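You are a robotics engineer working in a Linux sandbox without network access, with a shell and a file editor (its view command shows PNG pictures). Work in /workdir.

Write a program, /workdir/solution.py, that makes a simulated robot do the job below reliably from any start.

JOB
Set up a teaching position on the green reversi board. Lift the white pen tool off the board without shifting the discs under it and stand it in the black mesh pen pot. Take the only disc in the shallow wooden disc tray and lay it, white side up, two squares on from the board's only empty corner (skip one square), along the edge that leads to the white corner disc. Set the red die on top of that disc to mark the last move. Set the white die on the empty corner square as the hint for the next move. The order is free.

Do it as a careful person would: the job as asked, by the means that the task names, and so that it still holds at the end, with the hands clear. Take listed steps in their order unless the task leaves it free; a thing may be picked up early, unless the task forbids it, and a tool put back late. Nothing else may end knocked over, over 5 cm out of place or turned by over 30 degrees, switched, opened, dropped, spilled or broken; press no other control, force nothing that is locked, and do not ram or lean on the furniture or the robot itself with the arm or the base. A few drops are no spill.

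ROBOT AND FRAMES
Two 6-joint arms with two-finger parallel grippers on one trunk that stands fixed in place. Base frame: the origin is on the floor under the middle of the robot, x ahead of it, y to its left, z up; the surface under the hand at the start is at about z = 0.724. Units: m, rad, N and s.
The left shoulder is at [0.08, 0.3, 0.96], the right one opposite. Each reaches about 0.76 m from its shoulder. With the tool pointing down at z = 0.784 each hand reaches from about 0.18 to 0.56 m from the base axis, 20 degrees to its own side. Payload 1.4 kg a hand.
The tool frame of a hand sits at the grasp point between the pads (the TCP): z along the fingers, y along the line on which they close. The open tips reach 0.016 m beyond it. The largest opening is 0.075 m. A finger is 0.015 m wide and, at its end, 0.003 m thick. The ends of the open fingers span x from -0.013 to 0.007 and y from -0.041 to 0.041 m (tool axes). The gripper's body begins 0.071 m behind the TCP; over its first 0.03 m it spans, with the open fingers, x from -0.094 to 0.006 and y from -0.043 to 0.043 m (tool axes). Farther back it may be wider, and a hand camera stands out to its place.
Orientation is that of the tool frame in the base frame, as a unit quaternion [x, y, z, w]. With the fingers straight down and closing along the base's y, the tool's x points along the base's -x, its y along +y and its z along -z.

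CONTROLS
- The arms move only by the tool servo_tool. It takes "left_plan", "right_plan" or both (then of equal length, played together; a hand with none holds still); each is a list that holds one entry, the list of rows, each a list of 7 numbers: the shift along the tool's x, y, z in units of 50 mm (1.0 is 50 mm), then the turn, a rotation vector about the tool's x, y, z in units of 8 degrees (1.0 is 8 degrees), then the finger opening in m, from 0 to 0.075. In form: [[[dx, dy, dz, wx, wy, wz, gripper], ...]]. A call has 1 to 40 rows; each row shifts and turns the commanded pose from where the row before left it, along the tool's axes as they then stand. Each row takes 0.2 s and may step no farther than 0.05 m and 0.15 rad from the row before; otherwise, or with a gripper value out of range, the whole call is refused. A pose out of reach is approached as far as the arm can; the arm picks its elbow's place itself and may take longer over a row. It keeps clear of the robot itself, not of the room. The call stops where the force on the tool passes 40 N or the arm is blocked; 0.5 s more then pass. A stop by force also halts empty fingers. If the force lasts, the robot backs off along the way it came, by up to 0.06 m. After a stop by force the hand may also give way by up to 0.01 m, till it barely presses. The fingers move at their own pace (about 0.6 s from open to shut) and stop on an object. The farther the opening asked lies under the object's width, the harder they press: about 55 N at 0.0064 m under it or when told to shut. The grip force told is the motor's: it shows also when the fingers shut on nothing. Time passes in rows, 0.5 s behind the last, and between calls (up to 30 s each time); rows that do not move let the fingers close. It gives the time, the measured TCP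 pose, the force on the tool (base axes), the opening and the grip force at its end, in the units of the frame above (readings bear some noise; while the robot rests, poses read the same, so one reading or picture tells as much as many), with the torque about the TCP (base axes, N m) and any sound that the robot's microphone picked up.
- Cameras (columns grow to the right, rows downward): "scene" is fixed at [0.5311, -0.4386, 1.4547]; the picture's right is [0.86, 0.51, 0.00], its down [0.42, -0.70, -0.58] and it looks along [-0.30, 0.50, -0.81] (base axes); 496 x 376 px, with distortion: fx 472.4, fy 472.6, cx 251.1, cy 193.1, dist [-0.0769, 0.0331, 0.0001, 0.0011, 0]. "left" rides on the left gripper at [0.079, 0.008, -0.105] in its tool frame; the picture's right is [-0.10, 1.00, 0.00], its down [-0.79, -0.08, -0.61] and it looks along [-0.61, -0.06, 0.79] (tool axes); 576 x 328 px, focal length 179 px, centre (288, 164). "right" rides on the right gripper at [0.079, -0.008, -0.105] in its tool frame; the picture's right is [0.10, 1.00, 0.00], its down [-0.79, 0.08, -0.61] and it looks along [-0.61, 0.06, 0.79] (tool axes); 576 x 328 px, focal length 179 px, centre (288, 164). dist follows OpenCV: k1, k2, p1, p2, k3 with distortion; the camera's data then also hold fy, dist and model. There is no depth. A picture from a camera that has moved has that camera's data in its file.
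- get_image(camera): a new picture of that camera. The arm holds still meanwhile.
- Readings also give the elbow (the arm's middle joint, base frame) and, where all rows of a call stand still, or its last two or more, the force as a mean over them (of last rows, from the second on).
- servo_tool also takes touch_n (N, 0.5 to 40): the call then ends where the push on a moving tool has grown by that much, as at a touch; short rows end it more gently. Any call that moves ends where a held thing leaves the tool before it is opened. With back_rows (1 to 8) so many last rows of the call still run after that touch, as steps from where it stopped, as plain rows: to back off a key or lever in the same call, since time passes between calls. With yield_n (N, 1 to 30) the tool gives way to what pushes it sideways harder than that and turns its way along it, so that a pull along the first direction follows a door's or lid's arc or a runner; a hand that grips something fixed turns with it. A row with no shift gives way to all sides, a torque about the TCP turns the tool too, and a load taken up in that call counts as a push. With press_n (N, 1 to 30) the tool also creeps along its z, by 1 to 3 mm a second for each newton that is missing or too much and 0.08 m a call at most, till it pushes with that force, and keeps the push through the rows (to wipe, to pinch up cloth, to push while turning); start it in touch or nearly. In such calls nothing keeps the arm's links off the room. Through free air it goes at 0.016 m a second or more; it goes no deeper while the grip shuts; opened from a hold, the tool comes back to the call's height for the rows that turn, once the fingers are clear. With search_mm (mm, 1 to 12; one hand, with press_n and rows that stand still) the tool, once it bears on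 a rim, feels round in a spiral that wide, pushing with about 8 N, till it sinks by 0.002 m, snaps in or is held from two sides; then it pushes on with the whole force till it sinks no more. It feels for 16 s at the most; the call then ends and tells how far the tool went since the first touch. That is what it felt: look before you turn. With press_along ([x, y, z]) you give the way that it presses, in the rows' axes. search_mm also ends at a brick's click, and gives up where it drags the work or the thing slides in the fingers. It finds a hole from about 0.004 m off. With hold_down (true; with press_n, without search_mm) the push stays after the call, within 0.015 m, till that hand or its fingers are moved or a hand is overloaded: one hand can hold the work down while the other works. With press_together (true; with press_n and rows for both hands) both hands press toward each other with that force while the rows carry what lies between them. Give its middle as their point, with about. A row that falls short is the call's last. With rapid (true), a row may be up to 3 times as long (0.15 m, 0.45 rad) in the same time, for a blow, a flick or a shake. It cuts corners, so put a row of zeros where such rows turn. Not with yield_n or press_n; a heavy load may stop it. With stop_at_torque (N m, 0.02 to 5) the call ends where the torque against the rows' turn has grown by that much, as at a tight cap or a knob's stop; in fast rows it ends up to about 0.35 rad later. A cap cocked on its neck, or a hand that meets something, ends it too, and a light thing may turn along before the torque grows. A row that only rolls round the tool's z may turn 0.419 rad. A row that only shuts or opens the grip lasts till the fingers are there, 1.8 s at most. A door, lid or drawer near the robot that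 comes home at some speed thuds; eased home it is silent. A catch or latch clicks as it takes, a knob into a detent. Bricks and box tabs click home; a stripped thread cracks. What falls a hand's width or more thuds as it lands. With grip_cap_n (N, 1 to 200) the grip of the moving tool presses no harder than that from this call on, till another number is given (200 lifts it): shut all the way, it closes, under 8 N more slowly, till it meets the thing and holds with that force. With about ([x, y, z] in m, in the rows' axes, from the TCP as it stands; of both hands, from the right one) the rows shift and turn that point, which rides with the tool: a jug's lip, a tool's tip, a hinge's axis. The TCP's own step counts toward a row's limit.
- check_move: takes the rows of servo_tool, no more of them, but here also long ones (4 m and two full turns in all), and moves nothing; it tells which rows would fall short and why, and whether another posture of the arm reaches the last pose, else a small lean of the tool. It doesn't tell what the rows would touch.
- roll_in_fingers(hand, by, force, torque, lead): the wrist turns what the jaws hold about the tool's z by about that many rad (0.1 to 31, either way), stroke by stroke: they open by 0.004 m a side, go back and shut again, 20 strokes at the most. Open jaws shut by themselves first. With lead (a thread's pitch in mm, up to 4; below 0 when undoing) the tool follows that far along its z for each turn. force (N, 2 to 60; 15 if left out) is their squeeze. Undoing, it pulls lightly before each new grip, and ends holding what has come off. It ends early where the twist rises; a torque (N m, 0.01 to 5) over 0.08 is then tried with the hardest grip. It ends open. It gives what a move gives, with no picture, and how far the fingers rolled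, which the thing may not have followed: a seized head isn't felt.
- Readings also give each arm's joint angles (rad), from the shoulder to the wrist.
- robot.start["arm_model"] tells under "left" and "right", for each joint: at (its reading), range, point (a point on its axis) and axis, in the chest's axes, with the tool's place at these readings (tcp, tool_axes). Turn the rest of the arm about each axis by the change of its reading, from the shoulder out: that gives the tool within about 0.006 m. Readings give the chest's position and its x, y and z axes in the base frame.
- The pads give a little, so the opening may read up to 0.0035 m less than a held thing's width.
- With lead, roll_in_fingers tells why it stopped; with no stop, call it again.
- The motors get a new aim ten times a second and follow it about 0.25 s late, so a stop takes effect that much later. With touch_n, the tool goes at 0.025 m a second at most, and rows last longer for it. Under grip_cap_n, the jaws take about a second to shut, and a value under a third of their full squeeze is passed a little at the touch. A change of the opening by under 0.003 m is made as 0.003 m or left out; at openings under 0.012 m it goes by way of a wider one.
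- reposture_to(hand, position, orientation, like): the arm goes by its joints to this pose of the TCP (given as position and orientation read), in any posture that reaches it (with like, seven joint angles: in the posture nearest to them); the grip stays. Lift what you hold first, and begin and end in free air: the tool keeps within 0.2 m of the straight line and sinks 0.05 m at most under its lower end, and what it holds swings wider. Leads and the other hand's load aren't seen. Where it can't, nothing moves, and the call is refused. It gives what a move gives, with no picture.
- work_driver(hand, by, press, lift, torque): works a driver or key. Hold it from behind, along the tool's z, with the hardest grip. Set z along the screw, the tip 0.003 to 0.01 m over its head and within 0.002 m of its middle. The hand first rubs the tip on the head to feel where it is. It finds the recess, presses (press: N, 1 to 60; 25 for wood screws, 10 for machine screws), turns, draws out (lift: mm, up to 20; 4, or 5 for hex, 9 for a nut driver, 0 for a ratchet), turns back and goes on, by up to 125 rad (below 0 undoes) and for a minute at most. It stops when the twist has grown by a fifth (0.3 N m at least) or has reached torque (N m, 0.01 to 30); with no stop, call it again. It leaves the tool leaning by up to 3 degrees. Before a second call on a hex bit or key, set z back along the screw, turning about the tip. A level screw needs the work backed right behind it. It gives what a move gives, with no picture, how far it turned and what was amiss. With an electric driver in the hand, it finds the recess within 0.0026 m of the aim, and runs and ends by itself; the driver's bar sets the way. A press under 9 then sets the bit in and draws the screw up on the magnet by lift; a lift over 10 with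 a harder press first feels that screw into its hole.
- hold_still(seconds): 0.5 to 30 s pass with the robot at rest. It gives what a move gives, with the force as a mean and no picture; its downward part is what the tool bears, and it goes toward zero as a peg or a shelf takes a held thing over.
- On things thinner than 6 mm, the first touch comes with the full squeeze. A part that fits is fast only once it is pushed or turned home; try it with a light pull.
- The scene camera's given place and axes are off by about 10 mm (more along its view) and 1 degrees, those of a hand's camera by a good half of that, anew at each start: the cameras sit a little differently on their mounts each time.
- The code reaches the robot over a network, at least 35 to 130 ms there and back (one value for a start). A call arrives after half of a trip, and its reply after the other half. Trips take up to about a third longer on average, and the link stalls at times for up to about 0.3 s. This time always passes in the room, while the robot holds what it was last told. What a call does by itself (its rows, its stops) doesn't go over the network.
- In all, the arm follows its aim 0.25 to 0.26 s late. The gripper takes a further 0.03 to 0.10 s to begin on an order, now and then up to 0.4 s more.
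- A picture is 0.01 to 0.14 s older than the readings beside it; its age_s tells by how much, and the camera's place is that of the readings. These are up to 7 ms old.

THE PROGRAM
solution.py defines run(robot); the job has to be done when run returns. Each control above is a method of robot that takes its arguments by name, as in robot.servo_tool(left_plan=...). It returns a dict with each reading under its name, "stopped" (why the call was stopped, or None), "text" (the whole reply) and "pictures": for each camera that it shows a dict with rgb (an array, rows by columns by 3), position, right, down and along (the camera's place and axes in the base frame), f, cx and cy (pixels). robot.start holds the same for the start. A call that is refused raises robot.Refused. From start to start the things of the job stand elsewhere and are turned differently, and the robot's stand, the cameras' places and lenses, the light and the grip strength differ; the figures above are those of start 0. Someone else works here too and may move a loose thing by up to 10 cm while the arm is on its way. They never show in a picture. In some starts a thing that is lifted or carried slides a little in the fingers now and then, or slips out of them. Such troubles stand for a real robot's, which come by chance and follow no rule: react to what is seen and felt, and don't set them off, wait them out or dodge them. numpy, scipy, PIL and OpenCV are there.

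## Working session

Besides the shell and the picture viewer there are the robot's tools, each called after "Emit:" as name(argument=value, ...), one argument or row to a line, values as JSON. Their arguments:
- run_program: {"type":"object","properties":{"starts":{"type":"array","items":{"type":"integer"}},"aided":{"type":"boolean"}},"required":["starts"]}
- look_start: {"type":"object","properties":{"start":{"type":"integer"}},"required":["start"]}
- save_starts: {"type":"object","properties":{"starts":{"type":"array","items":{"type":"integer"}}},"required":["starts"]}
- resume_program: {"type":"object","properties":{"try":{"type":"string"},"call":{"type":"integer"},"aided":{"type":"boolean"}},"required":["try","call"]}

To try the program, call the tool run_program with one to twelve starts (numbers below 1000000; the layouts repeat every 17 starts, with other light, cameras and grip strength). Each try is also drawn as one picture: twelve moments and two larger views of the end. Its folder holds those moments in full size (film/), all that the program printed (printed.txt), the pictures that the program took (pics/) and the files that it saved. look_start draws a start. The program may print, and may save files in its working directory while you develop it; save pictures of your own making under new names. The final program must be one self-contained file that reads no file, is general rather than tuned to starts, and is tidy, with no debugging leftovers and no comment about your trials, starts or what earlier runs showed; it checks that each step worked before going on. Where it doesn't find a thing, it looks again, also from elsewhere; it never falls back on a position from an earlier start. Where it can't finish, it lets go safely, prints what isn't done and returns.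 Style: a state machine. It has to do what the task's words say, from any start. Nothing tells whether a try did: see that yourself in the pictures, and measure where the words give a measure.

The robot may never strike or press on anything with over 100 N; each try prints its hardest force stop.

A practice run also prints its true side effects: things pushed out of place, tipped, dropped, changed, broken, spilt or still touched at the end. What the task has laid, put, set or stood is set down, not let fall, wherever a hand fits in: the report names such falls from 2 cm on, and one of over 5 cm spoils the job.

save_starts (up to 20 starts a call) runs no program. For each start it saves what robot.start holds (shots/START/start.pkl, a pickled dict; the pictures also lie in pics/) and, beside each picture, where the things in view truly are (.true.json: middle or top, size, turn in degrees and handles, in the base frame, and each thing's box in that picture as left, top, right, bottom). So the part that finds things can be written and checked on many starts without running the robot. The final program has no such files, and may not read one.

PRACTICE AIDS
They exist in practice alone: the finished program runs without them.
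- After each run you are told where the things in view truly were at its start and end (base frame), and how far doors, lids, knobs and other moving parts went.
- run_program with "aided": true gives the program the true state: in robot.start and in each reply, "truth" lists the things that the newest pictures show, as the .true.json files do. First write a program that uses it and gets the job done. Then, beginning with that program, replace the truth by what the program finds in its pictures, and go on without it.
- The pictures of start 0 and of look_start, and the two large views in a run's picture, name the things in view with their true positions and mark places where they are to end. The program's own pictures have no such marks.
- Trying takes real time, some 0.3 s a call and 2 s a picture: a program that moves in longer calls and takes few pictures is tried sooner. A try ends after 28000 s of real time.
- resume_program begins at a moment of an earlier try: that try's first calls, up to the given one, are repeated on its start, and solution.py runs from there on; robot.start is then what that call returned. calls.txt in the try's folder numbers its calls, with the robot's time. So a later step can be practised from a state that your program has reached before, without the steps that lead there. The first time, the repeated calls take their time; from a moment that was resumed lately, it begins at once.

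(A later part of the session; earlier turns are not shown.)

```bash
cd /workdir && ls && cat build.sh && wc -l src/*.py dev.py && ls runs | tail -20
```

```text
__pycache__
an1.py
an10.py
an11.py
an12.py
an13.py
an14.py
an15.py
an16.py
an17.py
an18.py
an19.py
an2.py
an20.py
an21.py
an22.py
an23.py
an24.py
an25.py
an26.py
an27.py
an28.py
an29.py
an3.py
an30.py
an31.py
an32.py
an33.py
an34.py
an35.py
an36.py
an37.py
an38.py
an39.py
an4.py
an40.py
an41.py
an42.py
an5.py
an6.py
an7.py
an8.py
an9.py
build.sh
cal.pkl
core.py
dev.py
exp2.py
exp3.py
exp4.py
exp5.py
exp_base.py
fake.py
kin.py
logs.py
mont.py
pics
rep.pkl
runs
shots
solution.py
src
start0
tab.py
v
vis.py
world_stub.py
#!/bin/bash
cd /workdir
cat src/*.py > core.py
case $1 in
 dev) (cat core.py; echo "STATES='calibrate survey approach pick place hand_over insert recover put_back give_up finish shift_disc'.split(); STATES=[n for n in STATES if hasattr(Job,n)]"; cat dev.py) > solution.py;;
 final) cp core.py solution.py;;
esac
python3 -m py_compile solution.py
  131 src/a_geometry.py
  118 src/b_view.py
  207 src/c_board.py
  241 src/d_arm.py
   64 src/e_rig.py
   64 src/f_things.py
  186 src/g1_room.py
  232 src/g2_see.py
  301 src/h_job.py
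   98 dev.py
 1642 total
009_start13
009_start14
009_start3
009_start7
010_start14
011_start100
011_start101
011_start102
011_start103
011_start104
011_start105
011_start106
011_start107
011_start108
011_start109
011_start110
011_start115
012_start0
012_start100
012_start3
```

```bash
cd /workdir && cat src/a_geometry.py src/b_view.py src/c_board.py
```

```text
"""Set up a reversi teaching position with a two-armed robot.

The board's grid is the yardstick: every picture that shows it corrects a model of
where the hands and cameras truly are. A state machine surveys the table, does the
next open step, and surveys again until the position stands.
"""
import copy
import functools
import itertools

import cv2
import numpy as np
from scipy.optimize import minimize
from scipy.spatial.distance import cdist
from scipy.spatial.transform import Rotation

# Sizes of the things, in m.
TABLE_GUESS = 0.724
SQUARE = 0.042
BOARD_HEIGHT, BOARD_HALF, BOARD_RIM = 0.024, 0.190, 0.007
TRAY_HALF, TRAY_HEIGHT, TRAY_FLOOR, TRAY_WALL = np.array([0.08, 0.0475]), 0.018, 0.0055, 0.005
DISC_RADIUS, DISC_HEIGHT = 0.017, 0.0063
DIE = 0.016
PEN_HALF, PEN_WIDTH, PEN_HEIGHT = 0.0675, 0.012, 0.011
POT_RADIUS, POT_FOOT_RADIUS, POT_HEIGHT, POT_FLOOR = 0.039, 0.035, 0.097, 0.004
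PENCIL_LENGTH = 0.175
BOTTLE_RADIUS, BOTTLE_HEIGHT = 0.019, 0.096

HOVER = 0.04  # height above a grasp at which the hand travels and looks
SPARE = 0.016  # opening beyond a thing's width
# Turn, pitch and roll of the tool in rad, and its height over the board in m.
CALIBRATION_VIEWS = [(0.0, 0.25, 0.0, 0.2), (0.8, 0.1, 0.2, 0.17), (-0.9, 0.45, -0.2, 0.17), (0.3, 0.55, 0.0, 0.1)]
# Arm, bearing from its shoulder in rad and distance in m of the spots that a survey looks at.
SURVEY_VIEWS = [("left", 0.05, 0.36), ("left", -0.35, 0.44), ("left", -0.7, 0.33), ("right", 0.95, 0.44),
                ("right", 0.4, 0.36), ("right", 0.0, 0.42), ("left", 0.4, 0.44), ("left", -1.0, 0.46)]
TRIES, TROUBLES = 5, 16  # for one thing, and in all

UP = np.array([0.0, 0.0, 1.0])
FINGERS_DOWN = np.diag([-1.0, 1.0, -1.0])


class Trouble(Exception):
    """A step went wrong in a way that another try may mend."""


# ---------------------------------------------------------------- geometry

def rotation(vector):
    return cv2.Rodrigues(np.asarray(vector, float))[0]


def rotvec(matrix):
    return Rotation.from_matrix(matrix[:3, :3]).as_rotvec()


def frame(axes, origin):
    pose = np.eye(4)
    pose[:3, :3], pose[:3, 3] = axes, origin
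    return pose


def inverse(pose):
    return frame(pose[:3, :3].T, -pose[:3, :3].T @ pose[:3, 3])


def twist(six):
    return frame(rotation(six[3:]), six[:3])


def untwist(pose):
    return np.r_[pose[:3, 3], rotvec(pose)]


def transform(pose, points):
    return np.asarray(points) @ pose[:3, :3].T + pose[:3, 3]


def shifted(pose, shift):
    return frame(pose[:3, :3], pose[:3, 3] + shift)


def heading(angle):
    return np.array([np.cos(angle), np.sin(angle), 0.0])


def tool_axes(yaw, pitch, roll=0.0):
    """Fingers down, camera behind; a positive pitch leans the tips toward the yaw."""
    return rotation(yaw * UP) @ FINGERS_DOWN @ rotation([roll, 0, 0]) @ rotation([0, -pitch, 0])


def upright(position, yaw=0.0):
    return frame(rotation(yaw * UP), position)


def yaw_of(pose):
    return np.arctan2(pose[1, 0], pose[0, 0])


def unit(vector):
    return vector / np.linalg.norm(vector)


def apart(first, second):
    """The level distance of two poses."""
    return np.linalg.norm(first[:2, 3] - second[:2, 3])


def lattice(*axes):
    return np.stack(np.meshgrid(*axes, indexing="ij"), -1).reshape(-1, len(axes))


def box(half, height):
    return lattice([-half[0], half[0]], [-half[1], half[1]], [0, height])


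def circle(radius, height, count=24):
    angle = np.linspace(0, 2 * np.pi, count, endpoint=False)
    return np.c_[radius * np.cos(angle), radius * np.sin(angle), np.full(count, height)]


def best(options):
    """The best of these (rating, value) pairs, or None."""
    rated = [option for option in options if option[0] is not None]
    return max(rated, key=lambda option: option[0]) if rated else None


def jacobian(function, size, step=1e-5):
    base = function(np.zeros(size))
    return base, np.array([(function(d) - base) / step for d in np.eye(size) * step]).T


# ---------------------------------------------------------------- pictures

def camera_pose(picture):
    axes = np.array([picture["right"], picture["down"], picture["along"]]).T
    return frame(Rotation.from_matrix(axes).as_matrix(), picture["position"])


def sample(image, pixels, outside=0.0):
    """The image's values at any array of pixel positions."""
    flat = np.asarray(pixels, np.float32).reshape(-1, 2)
    block = np.zeros((len(flat) // 1024 + 1, 1024, 2), np.float32)
    block.reshape(-1, 2)[:len(flat)] = flat
    values = cv2.remap(image, block, None, cv2.INTER_LINEAR, borderMode=cv2.BORDER_CONSTANT,
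                       borderValue=[outside] * 4)
    return values.reshape((-1,) + image.shape[2:])[:len(flat)].reshape(np.shape(pixels)[:-1] + image.shape[2:])


def ramp(values, low, high):
    return np.clip((values - low) / (high - low), 0, 1).astype(np.float32)


def blur(image, sigma):
    return cv2.GaussianBlur(image, (0, 0), sigma)


def beyond(corners, pixels):
    """How far each pixel lies outside the convex hull of these corners."""
    hull = cv2.convexHull(corners.astype(np.float32))[:, 0]
    edge = np.roll(hull, -1, 0) - hull
    normal = edge[:, ::-1] * np.float32([1, -1]) / (np.linalg.norm(edge, axis=1)[:, None] + 1e-9)
    return (normal @ np.float32(pixels).T - (hull * normal).sum(1)[:, None]).max(0)


def coverage(corners, pixels, softness):
    """How much of each pixel lies in the convex hull of these corners."""
    return np.clip(0.5 - beyond(corners, pixels) / softness, 0, 1)


def fill(image, corners, value):
    hull = cv2.convexHull(np.round(corners * 8).astype(np.int32))
    return cv2.fillConvexPoly(image, hull, value, shift=3)


class View:
    """A picture with its camera."""

    def __init__(self, picture):
        self.rgb = np.asarray(picture["rgb"], np.float32)
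        self.size = np.array(self.rgb.shape[1::-1])
        self.focal = np.array([picture["f"], picture.get("fy", picture["f"])])
        self.centre = np.array([picture["cx"], picture["cy"]]) - 0.5
        self.distortion = np.array(picture.get("dist", np.zeros(5)), float)
        self.given = camera_pose(picture)
        self.pose = self.given.copy()
        red, green, blue = np.moveaxis(blur(self.rgb, 0.6), 2, 0)
        self.green = (ramp((np.minimum(green, 1.4 * blue) - red) / (red + green + blue + 40), 0.04, 0.10)
                      * ramp(1.35 * green - blue, 0, 15))

    def sort_colours(self, white, table):
        """How surely each pixel shows each colour, given this camera's white and some points on the table."""
        rgb = blur(self.rgb, 0.5) / np.float32(white)
        rgb /= np.percentile(rgb.mean(2), 96)
        red, green, blue = np.moveaxis(rgb, 2, 0)
        most, coolness = rgb.max(2), blue / (red + 0.01)
        spots = self.project(table)
        wood = sample(coolness, spots)[sample(red, spots) > 0.7]
        wood = np.clip(np.percentile(wood, 60), 0.62, 0.85) if len(wood) > 200 else 0.73
        paleness = (coolness - wood) / (1 - wood)
        reddish = ramp((red - 1.9 * green + 0.9 * blue) / (red + green + blue + 0.6), 0.03, 0.09)
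        wooden = ramp(red, 0.3, 0.45) * (1 - reddish)
        self.colours = {
            "white": ramp(paleness, 0.3, 0.65) * ramp(red / (most + 0.01), 0.7, 0.85) * ramp(blue, 0.35, 0.65),
            "red": reddish,
            "black": ramp(most, 0.55, 0.35),
            "amber": ramp(coolness / wood - 0.5 * red, 0.42, 0.3) * wooden,
            "wood": ramp(paleness, 0.4, 0.2) * wooden,
            "green": ramp((green - red) / (most + 0.1), -0.03, 0.08),
        }

    def project(self, points, pose=None):
        pose = self.pose if pose is None else pose
        local = (np.asarray(points) - pose[:3, 3]) @ pose[:3, :3]
        x, y = np.moveaxis(local[..., :2] / np.maximum(local[..., 2:], 1e-3), -1, 0)
        if self.distortion.any():
            k1, k2, p1, p2, k3 = self.distortion
            r = np.minimum(x * x + y * y, 2)
            scale = 1 + r * (k1 + r * (k2 + r * k3))
            x, y = (x * scale + 2 * p1 * x * y + p2 * (r + 2 * x * x),
                    y * scale + 2 * p2 * x * y + p1 * (r + 2 * y * y))
        return np.clip(np.stack([x, y], -1) * self.focal + self.centre, -5000, 5000)

    def rays(self, pixels):
        flat = (np.asarray(pixels, float) - self.centre) / self.focal
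        if self.distortion.any():
            flat = cv2.undistortPoints(flat.reshape(-1, 1, 2), np.eye(3), self.distortion).reshape(flat.shape)
        return np.concatenate([flat, np.ones(flat.shape[:-1] + (1,))], -1)

    def ground(self, pixels, height):
        """Where the pixels' rays meet a level plane."""
        rays = self.rays(pixels) @ self.pose[:3, :3].T
        return self.pose[:3, 3] + rays * (height - self.pose[2, 3]) / np.minimum(rays[..., 2:], -1e-3)

    def scale(self, point):
        """Pixels to the metre at a point."""
        return self.focal[0] / np.linalg.norm(self.pose[:3, 3] - point)

    def inside(self, pixels, margin=2):
        return ((pixels >= margin) & (pixels <= self.size - 1 - margin)).all(-1)

    def silhouette(self, solids, margin=0):
        mask = np.zeros(self.size[::-1], np.uint8)
        for solid in solids:
            ahead = solid[(solid - self.pose[:3, 3]) @ self.pose[:3, 2] > 0.04]
            if len(ahead) > 2:
                fill(mask, self.project(ahead), 1)
        return cv2.dilate(mask, np.ones((2 * margin + 1,) * 2)) > 0


# ---------------------------------------------------------------- the board

class BoardMatch:
    """Finds a camera's pose in the board's frame: first by the green area, then by the grid lines."""

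    def __init__(self, view, guess, empty):
        self.view, self.guess = view, guess
        y, x = np.meshgrid(*[(np.arange(256) - 127.5) * 0.002] * 2, indexing="ij")
        i, j = (np.clip(np.floor(a / SQUARE + 4).astype(int), 0, 7) for a in (x, y))
        chance = np.where(np.hypot(x - (i - 3.5) * SQUARE, y - (j - 3.5) * SQUARE) < 0.018,
                          0.47 + 0.45 * empty[8 * i + j], 0.9)
        self.chance = np.where(np.maximum(abs(x), abs(y)) > 4 * SQUARE + 0.002, 0, chance).astype(np.float32)
        pixels = lattice(np.arange(2, view.size[0], 4), np.arange(2, view.size[1], 4))
        self.rays = view.rays(pixels).astype(np.float32)
        near = np.flatnonzero(abs(self.hits([guess])[0]).max(1) < 0.27)
        near = near[::1 + len(near) // 3000]
        self.rays, self.green = self.rays[near], view.green[pixels[near, 1], pixels[near, 0]]

    def hits(self, poses):
        poses = np.asarray(poses, np.float32)
        rays = self.rays @ poses[:, :3, :3].transpose(0, 2, 1)
        return poses[:, None, :2, 3] + rays[..., :2] * poses[:, None, 2:3, 3] / np.maximum(-rays[..., 2:], 1e-3)

    def score(self, poses, softness):
        chance = sample(blur(self.chance, softness), np.clip(self.hits(poses) / 0.002 + 127.5, -9, 300))
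        return np.log(chance + 0.03) @ self.green + np.log(1 - 0.7 * chance) @ (1 - self.green)

    def search(self, cover):
        """Cross-entropy search round the guess, then the grid fit that agrees best with the green area."""
        def poses(trials):
            moves = np.tile(np.eye(4), (len(trials), 1, 1))
            moves[:, :3, :3], moves[:, :3, 3] = Rotation.from_rotvec(trials[:, 3:]).as_matrix(), trials[:, :3]
            return self.guess @ moves

        if self.green.sum() < 30:
            return None
        random, mean, weight = np.random.default_rng(0), np.zeros(6), np.linalg.inv(cover)
        for stage in range(14):
            trials = random.multivariate_normal(mean, cover, 300 if stage else 900)
            score = self.score(poses(trials), max(1, 8 - 0.7 * stage)) - 2 * (trials @ weight * trials).sum(1)
            best = trials[np.argsort(-score)[:30]]
            cover = 0.8 * (best - mean).T @ (best - mean) / len(best) + 0.15 * cover
            mean = best.mean(0)
        fit = self.refine(poses(mean[None])[0])
        if fit is None:
            return None
        options = [shifted(fit[0], [i * SQUARE, j * SQUARE, 0]) for i in (0, -1, 1) for j in (0, -1, 1)]
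        best = np.argmax(self.score(options, 1))
        return self.refine(options[best]) if best else fit

    def line_marks(self, pose, reach):
        """Points of the grid, the lines' normals in the picture, and where the lines are seen."""
        view = self.view
        spots = lattice(np.arange(-4, 5), (np.arange(-4, 4)[:, None] + np.linspace(0.12, 0.88, 6)).ravel(), [0])
        points = np.r_[spots, spots[:, [1, 0, 2]]] * SQUARE
        along = np.repeat([[0.0, 1, 0], [1, 0, 0]], len(spots), 0)
        pixels = view.project(points, pose)
        tangent = view.project(points + 0.002 * along, pose) - pixels
        normal = tangent[:, ::-1] * [1, -1] / (np.linalg.norm(tangent, axis=1)[:, None] + 1e-9)
        per_mm = abs(((view.project(points + 0.001 * along[:, [1, 0, 2]], pose) - pixels) * normal).sum(1))
        use = view.inside(pixels, 3) & (per_mm > 0.3)
        points, pixels, tangent, normal = points[use], pixels[use], tangent[use], normal[use]
        offsets = np.arange(-reach - 0.5, reach + 0.51, 0.5)
        middle = pixels[:, None] + offsets[:, None] * normal[:, None]
        side = (np.clip(2 * per_mm[use], 1.6, 4)[:, None] * normal)[:, None]

        def strip(image, places):
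            return sum(sample(image, places + k * tangent[:, None]) for k in (-1, 0, 1)) / 3

        light = np.log(blur(view.rgb[..., 1] + view.rgb[..., 2], 0.5) + 20)
        left, line, right = (strip(light, middle + k * side) for k in (-1, 0, 1))
        ridge = (left + right) / 2 - line
        on_felt = np.minimum(strip(view.green, middle - side), strip(view.green, middle + side)) > 0.8
        score = np.where(on_felt & (np.minimum(left, right) - line > ridge / 2), ridge, 0)[:, 1:-1]
        best = score.argmax(1) + 1
        before, peak, after = (ridge[np.arange(len(best)), best + k] for k in (-1, 0, 1))
        good = (score.max(1) > 0.05) & (peak >= before) & (peak >= after)
        offset = offsets[best] + 0.25 * (before - after) / np.minimum(before - 2 * peak + after, -1e-6)
        return points[good], normal[good], (pixels + offset[:, None] * normal)[good]

    def refine(self, start):
        """The pose that fits the grid lines and its information matrix, or None."""
        pose, prior = start, np.diag([1 / 0.02 ** 2] * 3 + [1 / 0.08 ** 2] * 3)
        for reach in (5, 3, 2, 1.5):
            points, normal, seen = self.line_marks(pose, reach)
            if len(points) < 20:
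                return None
            for stage in range(4):
                miss, rates = jacobian(
                    lambda d: ((self.view.project(points, pose @ twist(d)) - seen) * normal).sum(1), 6)
                weight = 1 / (1 + (miss / max(0.3, reach * 0.6 ** stage / 3)) ** 2) / 0.3 ** 2
                information = rates.T @ (rates * weight[:, None]) + prior
                pose = pose @ twist(-np.linalg.solve(
                    information, rates.T @ (weight * miss) + prior @ untwist(inverse(start) @ pose)))
        return (pose, information) if np.mean(abs(miss) < 0.6) > 0.85 else None


class Board:
    """The board's level pose, and what its squares hold."""

    CELLS = (lattice(range(8), range(8), [3.5]) - 3.5) * SQUARE

    def __init__(self, pose):
        self.pose = pose
        self.top = pose[2, 3]
        self.table = self.top - BOARD_HEIGHT
        self.votes, self.light = [np.zeros(64)], [np.full(64, np.inf)]

    @classmethod
    def find(cls, view):
        """The board as this picture shows it, or None."""
        step, height = 0.004, TABLE_GUESS + BOARD_HEIGHT
        plane = lattice(np.arange(250) * step, np.arange(-175, 175) * step, [height])
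        green = sample(view.green - 0.15, view.project(plane)).reshape(250, 350)
        window, options = lattice(range(-62, 63), range(-62, 63), [0]) * step, []
        for yaw in np.radians(np.arange(-45, 45, 3)):
            square = abs(window @ rotation(yaw * UP)).max(1) < 4 * SQUARE
            match = cv2.filter2D(green, -1, square.reshape(125, 125).astype(np.float32),
                                 borderType=cv2.BORDER_CONSTANT)
            options.append((match.max(), frame(rotation(yaw * UP), plane[match.argmax()])))
        guess = inverse(max(options, key=lambda option: option[0])[1]) @ view.pose
        rates = jacobian(lambda d: untwist(inverse(guess) @ twist(d) @ guess), 6)[1]
        spread = np.array([0.008, 0.008, 0.02, 0.02, 0.02, 0.04])
        fit = BoardMatch(view, guess, np.zeros(64)).search(rates * spread ** 2 @ rates.T)
        if fit is None:
            return None
        seen = view.pose @ inverse(fit[0])
        board = cls(frame(rotation(np.arctan2(seen[1, 0], seen[0, 0]) * UP), seen[:3, 3]))
        view.pose = board.pose @ fit[0]
        return board

    def follow(self, scene):
        """Goes along if the fixed camera shows the board elsewhere."""
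        found = Board.find(copy.copy(scene))
        if found and max(apart(found.pose, self.pose), 0.2 * abs(yaw_of(inverse(self.pose) @ found.pose))) > 0.004:
            agreement = self.occupancy(scene, inverse(found.pose) @ scene.pose) * self.empty
            if (agreement < 0).sum() < 5:
                self.pose = shifted(found.pose, (self.top - found.top) * UP)

    @property
    def empty(self):
        """For each square: 1 if it is empty, -1 if it holds a disc, 0 if that isn't known."""
        return np.sign(np.sum(self.votes[-8:], 0))

    def around(self, view, pose, offsets, height):
        return view.project(self.CELLS[:, None] + lattice(offsets, offsets, [height]), pose)

    def occupancy(self, view, pose):
        middle = self.around(view, pose, [-0.006, 0, 0.006], 0.003)
        felt = sample(view.green, middle).mean(1)
        corners = sample(view.green, self.around(view, pose, [-0.018, 0.018], 0)).mean(1)
        return np.select([felt > 0.7, (felt < 0.3) & (corners > 0.4) & view.inside(middle).all(1)], [1, -1], 0)

    def match(self, view, cover):
        """The camera's pose by the grid and its information matrix, or None."""
        matcher = BoardMatch(view, inverse(self.pose) @ view.pose, self.empty)
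        sure = np.sqrt(np.diag(cover)[:3].sum()) < 0.004
        fit = (sure and matcher.refine(matcher.guess)) or matcher.search(2 * cover)
        if fit is None:
            return None
        agreement = self.occupancy(view, fit[0]) * self.empty
        if (agreement < 0).sum() > 1 + 0.08 * (agreement > 0).sum():
            return None
        return self.pose @ fit[0], fit[1]

    def note(self, view):
        pose = inverse(self.pose) @ view.pose
        self.votes.append(self.occupancy(view, pose))
        faces = self.around(view, pose, [-0.009, 0, 0.009], DISC_HEIGHT)
        light = np.sort(sample(view.rgb[..., 1], faces), 1)[:, 2]
        self.light.append(np.where(self.votes[-1] < 0, light, np.inf))

    def white_in(self, views):
        """The colour that the white discs have in these pictures."""
        faces = (self.CELLS[self.empty < 0][:, None] + circle(0.007, DISC_HEIGHT, 6)).reshape(-1, 3)
        colours = np.vstack([sample(view.rgb, view.project(transform(self.pose, faces))) for view in views])
        colours = colours[colours.min(1) > 0.85 * np.percentile(colours.min(1), 95)]
        return np.median(colours[colours.max(1) <= np.percentile(colours.max(1), 50)], 0)

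    def table_beside(self, view):
        """Points on the bare table: of the strips beside the board, the one that looks most like wood."""
        strip = lattice(np.arange(-0.16, 0.17, 0.008), BOARD_HALF + np.arange(0.02, 0.22, 0.008), [-BOARD_HEIGHT])
        strips = [transform(self.pose @ upright([0, 0, 0], quarter * np.pi / 2), strip) for quarter in range(4)]
        return max(strips, key=lambda points: (sample(view.rgb, view.project(points)) @ [1, 0, -1]).sum())

    def solid(self):
        return transform(self.pose, box([BOARD_HALF] * 2, BOARD_HEIGHT + BOARD_RIM) - BOARD_HEIGHT * UP)

    def discs(self, white_only=False):
        """The discs as convex sets of points."""
        light = np.min(self.light, 0)
        known = light[np.isfinite(light)]
        chosen = (self.empty <= 0) & (not white_only or light > 0.75 * np.percentile(known, 90))
        return [transform(self.pose, cell + DISC) for cell in self.CELLS[chosen]]

    def targets(self):
        """The only empty corner and the square two on toward the white corner, or None."""
        corners = [corner for corner in (0, 7, 56, 63) if self.empty[corner] > 0]
        if len(corners) != 1:
            return None
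        light, corner = np.min(self.light, 0), corners[0]
        dark, bright = sorted([corner ^ 7, corner ^ 56], key=lambda other: light[other])
        if not light[dark] + 60 < light[bright] < np.inf:
            return None
        return corner, corner + (bright - corner) * 2 // 7
```

```bash
cd /workdir && cat src/d_arm.py src/e_rig.py src/f_things.py
```

```text
# ---------------------------------------------------------------- arms

# A finger's sections: z, x of its back and front edge, thickness.
FINGER = [(0.016, -0.0027, 0.0065, 0.0021), (0.004, -0.011, 0.007, 0.0038), (-0.006, -0.019, 0.007, 0.0057),
          (-0.014, -0.026, 0.007, 0.007), (-0.053, -0.05, 0.007, 0.024), (-0.071, -0.06, 0.007, 0.024)]
HAND_BODY = lattice(np.linspace(-0.094, 0.006, 6), np.linspace(-0.048, 0.048, 5), [-0.068, -0.101])
WRIST = np.vstack([circle(0.045, z, 10) for z in (-0.13, -0.16, -0.2)]) - [0.044, 0, 0]
HAND_CAMERA = lattice([0.03, 0.06, 0.1], [-0.025, 0, 0.025], [-0.13, -0.09])
PINCH = np.array([0.0, 0.0, 0.012])
WIDE_OPEN = 0.075


def finger(side, opening):
    """The corners of a finger's sections in the tool frame."""
    return np.array([[(x, side * (opening / 2 + y), z) for x in (back, front) for y in (0, thickness)]
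                     for z, back, front, thickness in FINGER])


def hand_points(opening):
    corners = np.concatenate([finger(side, opening) for side in (-1, 1)], 1)
    edges = np.linspace(corners[:-1], corners[1:], 3, endpoint=False).reshape(-1, 3)
    return np.vstack([edges, HAND_BODY, WRIST, HAND_CAMERA])


class Arm:
    """Kinematics of one arm and a Kalman filter for how it departs from its readings."""

    JOINTS = [0, 1, 3, 4, 5, 6]
    MOUNT, OFFSET, FLEX, BASE, REST = slice(0, 6), slice(6, 12), slice(12, 18), slice(18, 24), slice(24, 30)
    LINK_WEIGHTS = np.array([14.4, 9.6, 4.6, 3.9, 6.9])
    PLAY = np.array([0.003, 0.0006, 0.0003, 0.0004, 0.0013, 0.0006])
    FRICTION = np.array([0.003, 0.012, 0.004, 0.003, 0.004, 0.004])
    REST_SPREAD = np.array([0.0006] * 3 + [0.002] * 3)

    def __init__(self, name, start):
        self.name = name
        model, chest = start["arm_model"][name], np.array(start["chest position"])
        self.home = np.array(model["at"])[self.JOINTS]
        self.limits = np.array(model["range"])[self.JOINTS]
        self.points = np.array(model["point"])[self.JOINTS] + chest
        self.axes = np.array(model["axis"])[self.JOINTS]
        self.axes /= np.linalg.norm(self.axes, axis=1)[:, None]
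        self.tool = frame(Rotation.from_matrix(np.array(model["tool_axes"]).T).as_matrix(), model["tcp"] + chest)
        self.error = np.zeros(30)
        self.error[self.FLEX] = [0, 0.001, 0.0004, 0.008, 0.016, 0]
        self.error[self.BASE] = [0, 0, 0, 0, -0.02, 0]
        self.cover = np.diag(np.r_[0.005, 0.005, 0.011, [0.009] * 3, 0.005, 0.01, 0.01, 0.06, 0.05, 0.05,
                                   0, 0.0005, 0.0007, 0.004, 0.008, 0,
                                   [0.022] * 3, 0.005, 0.006, 0.02, self.REST_SPREAD] ** 2)
        self.joints, self.slack, self.sense = self.home.copy(), np.zeros(6), np.zeros(6)
        self.read(start)
        self.mount = inverse(self.reading) @ camera_pose(start["pictures"][name])
        self.command = self.reading.copy()
        self.grip, self.sag, self.pressing = min(self.opening, WIDE_OPEN), np.zeros(6), False

    def read(self, reply):
        joints = np.array(reply[self.name + "_joint angles"])[self.JOINTS]
        moved = joints - self.joints
        self.slack = np.clip(self.slack - np.where(abs(moved) > 0.0015, moved, 0), -self.PLAY, self.PLAY)
        keep = np.ones(30)
        keep[self.REST] = np.exp(-np.linalg.norm(moved) / 0.4)
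        self.error *= keep
        self.cover *= np.outer(keep, keep)
        self.cover[self.REST, self.REST] += np.diag(self.REST_SPREAD ** 2 * (1 - keep[self.REST] ** 2))
        self.joints = joints
        self.reading = frame(Rotation.from_quat(reply[self.name + "_orientation"]).as_matrix(),
                             reply[self.name + "_position"])
        self.opening = reply[self.name + "_opening"]
        self.force = np.array(reply[self.name + "_wrist_force"])

    def chain(self, joints):
        """The tool's pose and the joints' points and axes."""
        turn, shift, points, axes = np.eye(3), np.zeros(3), [], []
        for point, axis, angle in zip(self.points, self.axes, joints - self.home):
            points.append(turn @ point + shift)
            axes.append(turn @ axis)
            turn = turn @ rotation(axis * angle)
            shift = points[-1] - turn @ point
        return frame(turn, shift) @ self.tool, np.array(points), np.array(axes)

    def solve(self, pose, seed=None, margin=0.06):
        """Joint angles that read as this pose, or None."""
        joints = np.array(self.home if seed is None else seed)
        scale = np.array([1, 1, 1, 0.2, 0.2, 0.2])
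        for _ in range(30):
            tool, points, axes = self.chain(joints)
            miss = np.r_[pose[:3, 3] - tool[:3, 3], rotvec(pose @ inverse(tool))] * scale
            if np.linalg.norm(miss) < 3e-4:
                return joints
            rates = np.c_[np.cross(axes, tool[:3, 3] - points), axes] * scale
            step = np.linalg.solve(rates @ rates.T + 1e-4 * np.eye(6), rates @ miss)
            moved = np.clip(joints + step * min(1, 0.5 / abs(step).max()),
                            self.limits[:, 0] + margin, self.limits[:, 1] - margin)
            if abs(moved - joints).max() < 2e-4:
                break
            joints = moved
        return None

    def departure(self, joints, error):
        """The true tool frame in the tool frame that is read."""
        tool, points, axes = self.chain(joints)
        middles = np.r_[(points[1:5] + points[2:]) / 2, [transform(tool, [-0.04, 0, -0.09])]]
        carried = np.triu(np.ones((6, 5)), -1) * self.LINK_WEIGHTS
        lever = carried @ middles - carried.sum(1)[:, None] * points
        torque = axes[:, 1] * lever[:, 0] - axes[:, 0] * lever[:, 1]
        bent = self.chain(joints + error[self.OFFSET] + error[self.FLEX] * torque + self.slack)[0]
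        foot = frame(np.eye(3), self.points[0])
        return inverse(tool) @ foot @ twist(error[self.BASE]) @ inverse(foot) @ bent @ twist(error[self.REST])

    @property
    def pose(self):
        return self.reading @ self.departure(self.joints, self.error)

    def lens(self, error=None):
        """The hand camera's true pose in the tool frame."""
        return self.mount @ twist((self.error if error is None else error)[self.MOUNT])

    def camera(self, given, error=None):
        error = self.error if error is None else error
        return given @ inverse(self.mount) @ self.departure(self.joints, error) @ self.lens(error)

    def camera_cover(self, given):
        seen = inverse(self.camera(given))
        rates = jacobian(lambda d: untwist(seen @ self.camera(given, self.error + d)), len(self.error))[1]
        return rates @ self.cover @ rates.T

    def learn(self, residual, noise, gate):
        """Filter step on residual(error) = 0; an outlier is left out."""
        error = self.error.copy()
        for _ in range(2):
            miss, rates = jacobian(lambda d: residual(error + d), len(error))
            miss = miss + rates @ (self.error - error)
            weight = np.linalg.inv(rates @ self.cover @ rates.T + noise)
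            gain = self.cover @ rates.T @ weight
            error = self.error - gain @ miss
        self.surprise = miss @ weight @ miss
        if self.surprise > gate:
            return False
        self.error, self.cover = error, self.cover - gain @ rates @ self.cover
        return True

    def learn_camera(self, given, seen, information):
        noise = 1.5 * np.linalg.inv(information) + np.diag([0.0002] * 3 + [0.0007] * 3) ** 2
        return self.learn(lambda error: untwist(inverse(seen) @ self.camera(given, error)), noise, 60)

    def reading_for(self, pose, seed=None, margin=0.06):
        """The reading at which the tool truly has this pose and its joint angles, or None."""
        joints = self.joints if seed is None else seed
        for _ in range(2):
            reading = pose @ inverse(self.departure(joints, self.error))
            joints = self.solve(reading, joints, margin)
            if joints is None:
                return None
        return reading, joints

    def bearing(self, point):
        return np.arctan2(point[1] - self.points[0, 1], point[0] - self.points[0, 0])

    def ease(self, pose):
        """How far the joints stay from their limits and the elbow from stretched; -1 if out of reach."""
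        solved = self.reading_for(pose)
        if solved is None:
            return -1.0
        room = np.minimum(solved[1] - self.limits[:, 0], self.limits[:, 1] - solved[1])
        return min(room.min(), 2.9 - solved[1][2], 0.4 * (solved[1][2] - 0.5))

    def path(self, goals, step):
        """Readings and joint angles from here straight through these true poses, or None."""
        joints = self.solve(self.reading, self.joints, 0)
        path = [(self.reading, self.joints if joints is None else joints)]
        for goal in goals:
            first, last = path[-1], self.reading_for(goal, path[-1][1], 0.02)
            if last is None:
                return None
            count = max(np.linalg.norm(last[0][:3, 3] - first[0][:3, 3]) / step,
                        np.linalg.norm(last[1] - first[1]) / 0.11)
            for share in np.linspace(0, 1, int(count) + 2)[1:-1]:
                joints = first[1] + share * (last[1] - first[1])
                swung = self.chain(joints)[0]
                straight = frame(swung[:3, :3], (first[0] + share * (last[0] - first[0]))[:3, 3])
                solved = self.solve(straight, joints, 0.02)
                path.append((swung, joints) if solved is None else (straight, solved))
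            path.append(last)
        return path

    def drag(self, joints):
        """By how much friction makes the tool trail its command."""
        tool, points, axes = self.chain(joints)
        return self.FRICTION * self.sense @ np.c_[np.cross(axes, tool[:3, 3] - points), axes]

    def commands(self, path):
        """The commands that lead the soft arm along a path."""
        lag = np.r_[self.command[:3, 3] - self.reading[:3, 3], rotvec(self.command @ inverse(self.reading))]
        most = np.repeat([0.03, 0.1], 3)
        if not self.pressing:
            self.sag = np.clip(lag - self.drag(path[0][1]), -most, most)
        for (_, before), (reading, joints) in zip(path, path[1:]):
            self.sense = np.clip(self.sense + (joints - before) / 0.004, -1, 1)
            lead = self.sag + self.drag(joints)
            yield frame(rotation(lead[3:]) @ reading[:3, :3], reading[:3, 3] + lead[:3])

    def rows(self, commands):
        rows = []
        for command in commands:
            step = inverse(self.command) @ command
            count = int(max(np.linalg.norm(step[:3, 3]) / 0.048, np.linalg.norm(rotvec(step)) / 0.14)) + 1
            turn = rotvec(step) / count
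            rows += [[*(step[:3, 3] @ rotation(turn * k) / count / 0.05), *(turn / np.radians(8)), self.grip]
                     for k in range(count)]
            self.command = command
        return rows

    def solids(self):
        """The arm as convex sets of points."""
        pose, points = self.pose, self.chain(self.joints)[1]
        fingers = [finger(side, self.opening) for side in (-1, 1)]
        hand = [part.reshape(-1, 3) for sections in fingers for part in (sections[:4], sections[3:])]
        hand += [np.vstack([sections[-1] for sections in fingers] + [HAND_BODY]), WRIST, HAND_CAMERA]
        bulk = lattice(*[[-0.05, 0.05]] * 3)
        return ([transform(pose, part) for part in hand]
                + [np.vstack([points[k] + bulk, points[k + 1] + bulk]) for k in range(5)])

    def find_fingertip(self, view, side):
        """How well a fingertip stands out in a picture, and where."""
        part = finger(side, self.opening)[:3]
        tip = view.project(part[0].mean(0), self.lens())
        window, field = (tip + lattice(range(-k, k + 1), range(-k, k + 1)) for k in (9, 25))
        wedge = blur(coverage(view.project(part.reshape(-1, 3), self.lens()), window, 1).reshape(19, 19), 0.7)
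        match = cv2.matchTemplate(-sample(view.rgb[..., 1], field).reshape(51, 51), wedge, cv2.TM_CCOEFF_NORMED)
        fine = lattice(*[np.arange(0, 32, 0.125)] * 2)
        match = cv2.remap(match, np.float32(fine[:, ::-1].reshape(256, 256, 2)), None, cv2.INTER_CUBIC)
        return match.max(), tip + fine[match.argmax()] - 16

    def learn_fingertips(self, views):
        """Ties the camera to the open fingertips, once each was seen before a plain background."""
        scores, seen = zip(*[best(self.find_fingertip(view, side) for view in views) for side in (-1, 1)])
        tips = [finger(side, self.opening)[0].mean(0) for side in (-1, 1)]
        return min(scores) > 1.02 - 0.009 * len(views) and self.learn(
            lambda error: (views[0].project(tips, self.lens(error)) - seen).ravel(), 0.3 ** 2 * np.eye(4), 40)


class Rig:
    """The robot: its two arms and its cameras."""

    def __init__(self, robot):
        self.robot = robot
        self.arms = {name: Arm(name, robot.start) for name in ("left", "right")}
        self.board = self.scene_pose = self.bare_table = None
        self.whites = {}

    def play(self, arm, rows, **options):
        for first in range(0, len(rows), 40):
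            plan = [[[float(value) for value in row] for row in rows[first:first + 40]]]
            try:
                reply = self.robot.servo_tool(**{arm.name + "_plan": plan}, **options)
            except self.robot.Refused as refusal:
                arm.command = arm.reading.copy()
                raise Trouble(f"a move was refused ({refusal})") from None
            for each in self.arms.values():
                each.read(reply)
            if reply["stopped"] or "out of reach" in reply["text"]:
                arm.command = arm.reading.copy()
                raise Trouble(f"the {arm.name} arm stopped ({reply['stopped'] or 'out of reach'})")

    def follow(self, arm, path):
        if path is None:
            raise Trouble(f"the {arm.name} arm can't reach")
        commands = list(arm.commands(path))
        self.play(arm, arm.rows(commands + 2 * commands[-1:]))
        if np.linalg.norm(arm.reading[:3, 3] - path[-1][0][:3, 3]) > 0.008:
            self.play(arm, arm.rows(3 * commands[-1:]))
        arm.pressing = arm.force[2] > 4 and arm.reading[2, 3] - path[-1][0][2, 3] > 0.001

    def move(self, arm, *goals, step=0.03):
        self.follow(arm, arm.path(goals, step))

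    def settle(self, arm, goal, tolerance, tries=3):
        for _ in range(tries):
            if arm.pressing or np.linalg.norm(arm.pose[:3, 3] - goal[:3, 3]) < tolerance:
                break
            self.move(arm, goal, step=0.01)

    def set_grip(self, arm, opening):
        arm.grip = opening
        self.play(arm, arm.rows([arm.command] * 2), grip_cap_n=25)

    def look(self, camera):
        """A new picture; the board's grid in it corrects the camera's pose."""
        view = View(self.robot.get_image(camera=camera)["pictures"][camera])
        view.fitted = False
        if camera == "scene" and self.scene_pose is not None:
            view.pose, view.fitted = self.scene_pose, True
        elif camera != "scene":
            arm = self.arms[camera]
            arm.reading = view.given @ inverse(arm.mount)
            view.pose = arm.camera(view.given)
            fit = self.board and self.board.match(view, arm.camera_cover(view.given))
            view.fitted = bool(fit) and arm.learn_camera(view.given, *fit)
            view.pose = arm.camera(view.given)
        view.hidden = view.silhouette([solid for arm in self.arms.values() for solid in arm.solids()], 2)
        if camera in self.whites:
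            view.sort_colours(self.whites[camera], self.bare_table)
        return view


# ---------------------------------------------------------------- things

class Shape:
    """How a thing looks: its face shows its colour, its other parts may. Its frame lies on its underside.

    It is searched at these yaws, is easily mistaken for itself turned by the twins, and counts as
    found from that contrast with its surround on.
    """

    def __init__(self, colour, face, parts, contrast, yaws=(0,), twins=(0,)):
        self.colour, self.face, self.parts, self.contrast = colour, face, parts, contrast
        self.yaws, self.twins, self.points = np.radians(yaws), np.radians(twins), np.vstack(parts)
        self.length, self.width, self.height = np.ptp(self.points, axis=0)


class Thing(Shape):
    """A thing to be moved. The fingertips keep a gap from its support and take it in so many turns and rolls."""

    def __init__(self, *looks, gap, turns, rolls=(0,), tolerance=0.0):
        super().__init__(*looks)
        self.gap, self.turns, self.rolls = gap, np.arange(turns) * 2 * np.pi / turns, np.radians(rolls)
        self.tolerance = tolerance


def lid(solid):
    return solid[solid[:, 2] == solid[:, 2].max()]


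def walls(half, thickness, height):
    """The four walls of a flat box."""
    return [box(half * (1 - axis) + thickness / 2 * axis, height) + side * np.r_[(half - thickness / 2) * axis, 0]
            for axis in np.eye(2) for side in (-1, 1)]


DISC = np.vstack([circle(DISC_RADIUS, 0), circle(DISC_RADIUS, DISC_HEIGHT)])
CUBE = np.vstack([lattice(*np.outer(DIE / 2 - 0.0017 * (1 - axis), [-1, 1])) for axis in np.eye(3)]) + DIE / 2 * UP
PEN_BODY = lattice([-PEN_HALF, 0.029], [-PEN_WIDTH / 2, PEN_WIDTH / 2], [0, PEN_HEIGHT])
PEN_POINT = np.vstack([lattice([0.029, 0.046], [-PEN_WIDTH / 2, PEN_WIDTH / 2], [0, PEN_HEIGHT]),
                       lattice([PEN_HALF], [-0.002, 0.002], [0.0035, 0.0075])])
POT = np.vstack([circle(POT_FOOT_RADIUS, 0), circle(POT_RADIUS, POT_HEIGHT)])
TRAY = box(TRAY_HALF, TRAY_HEIGHT)
BOTTLE = np.vstack([circle(BOTTLE_RADIUS, 0), circle(BOTTLE_RADIUS, BOTTLE_HEIGHT - 0.009), circle(0.01, BOTTLE_HEIGHT)])
DICE = {"gap": 0.0025, "turns": 4, "rolls": (0, -8, 8, -16, 16, -24, 24), "tolerance": 0.008}
THINGS = {
    "disc": Thing("white", lid(DISC), [DISC], 0.65, gap=0.0003, turns=18, tolerance=0.005),
    "red die": Thing("red", CUBE, [CUBE], 0.4, (0, 30, 60), (0, 35), **DICE),
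    "white die": Thing("white", lid(box([0.007, 0.007], DIE)), [CUBE], 0.58, (0, 30, 60), (0, 35), **DICE),
    "pen": Thing("white", lid(PEN_BODY), [PEN_BODY, PEN_POINT], 0.7, range(0, 180, 6), (0, 180), gap=0.003, turns=2),
}
SHAPES = {
    "tray": Shape("amber", TRAY, [TRAY], 0.45, range(0, 180, 10)),
    "pot": Shape("black", circle(POT_FOOT_RADIUS, POT_FLOOR), [POT], 0.6),
    "bottle": Shape("white", circle(0.014, BOTTLE_HEIGHT - 0.003), [BOTTLE], 0.65),
    **{name: THINGS[name] for name in ("red die", "pen", "disc", "white die")},
}


def pencil_line(foot, top):
    """Points along a pencil that leans from one bearing on the pot's floor over another on its rim."""
    foot = POT_FLOOR * UP + (POT_FOOT_RADIUS - 0.004) * heading(foot)
    rim = POT_HEIGHT * UP + (POT_RADIUS - 0.006) * heading(top)
    return foot + np.linspace(0, PENCIL_LENGTH, 24)[:, None] * unit(rim - foot)
```

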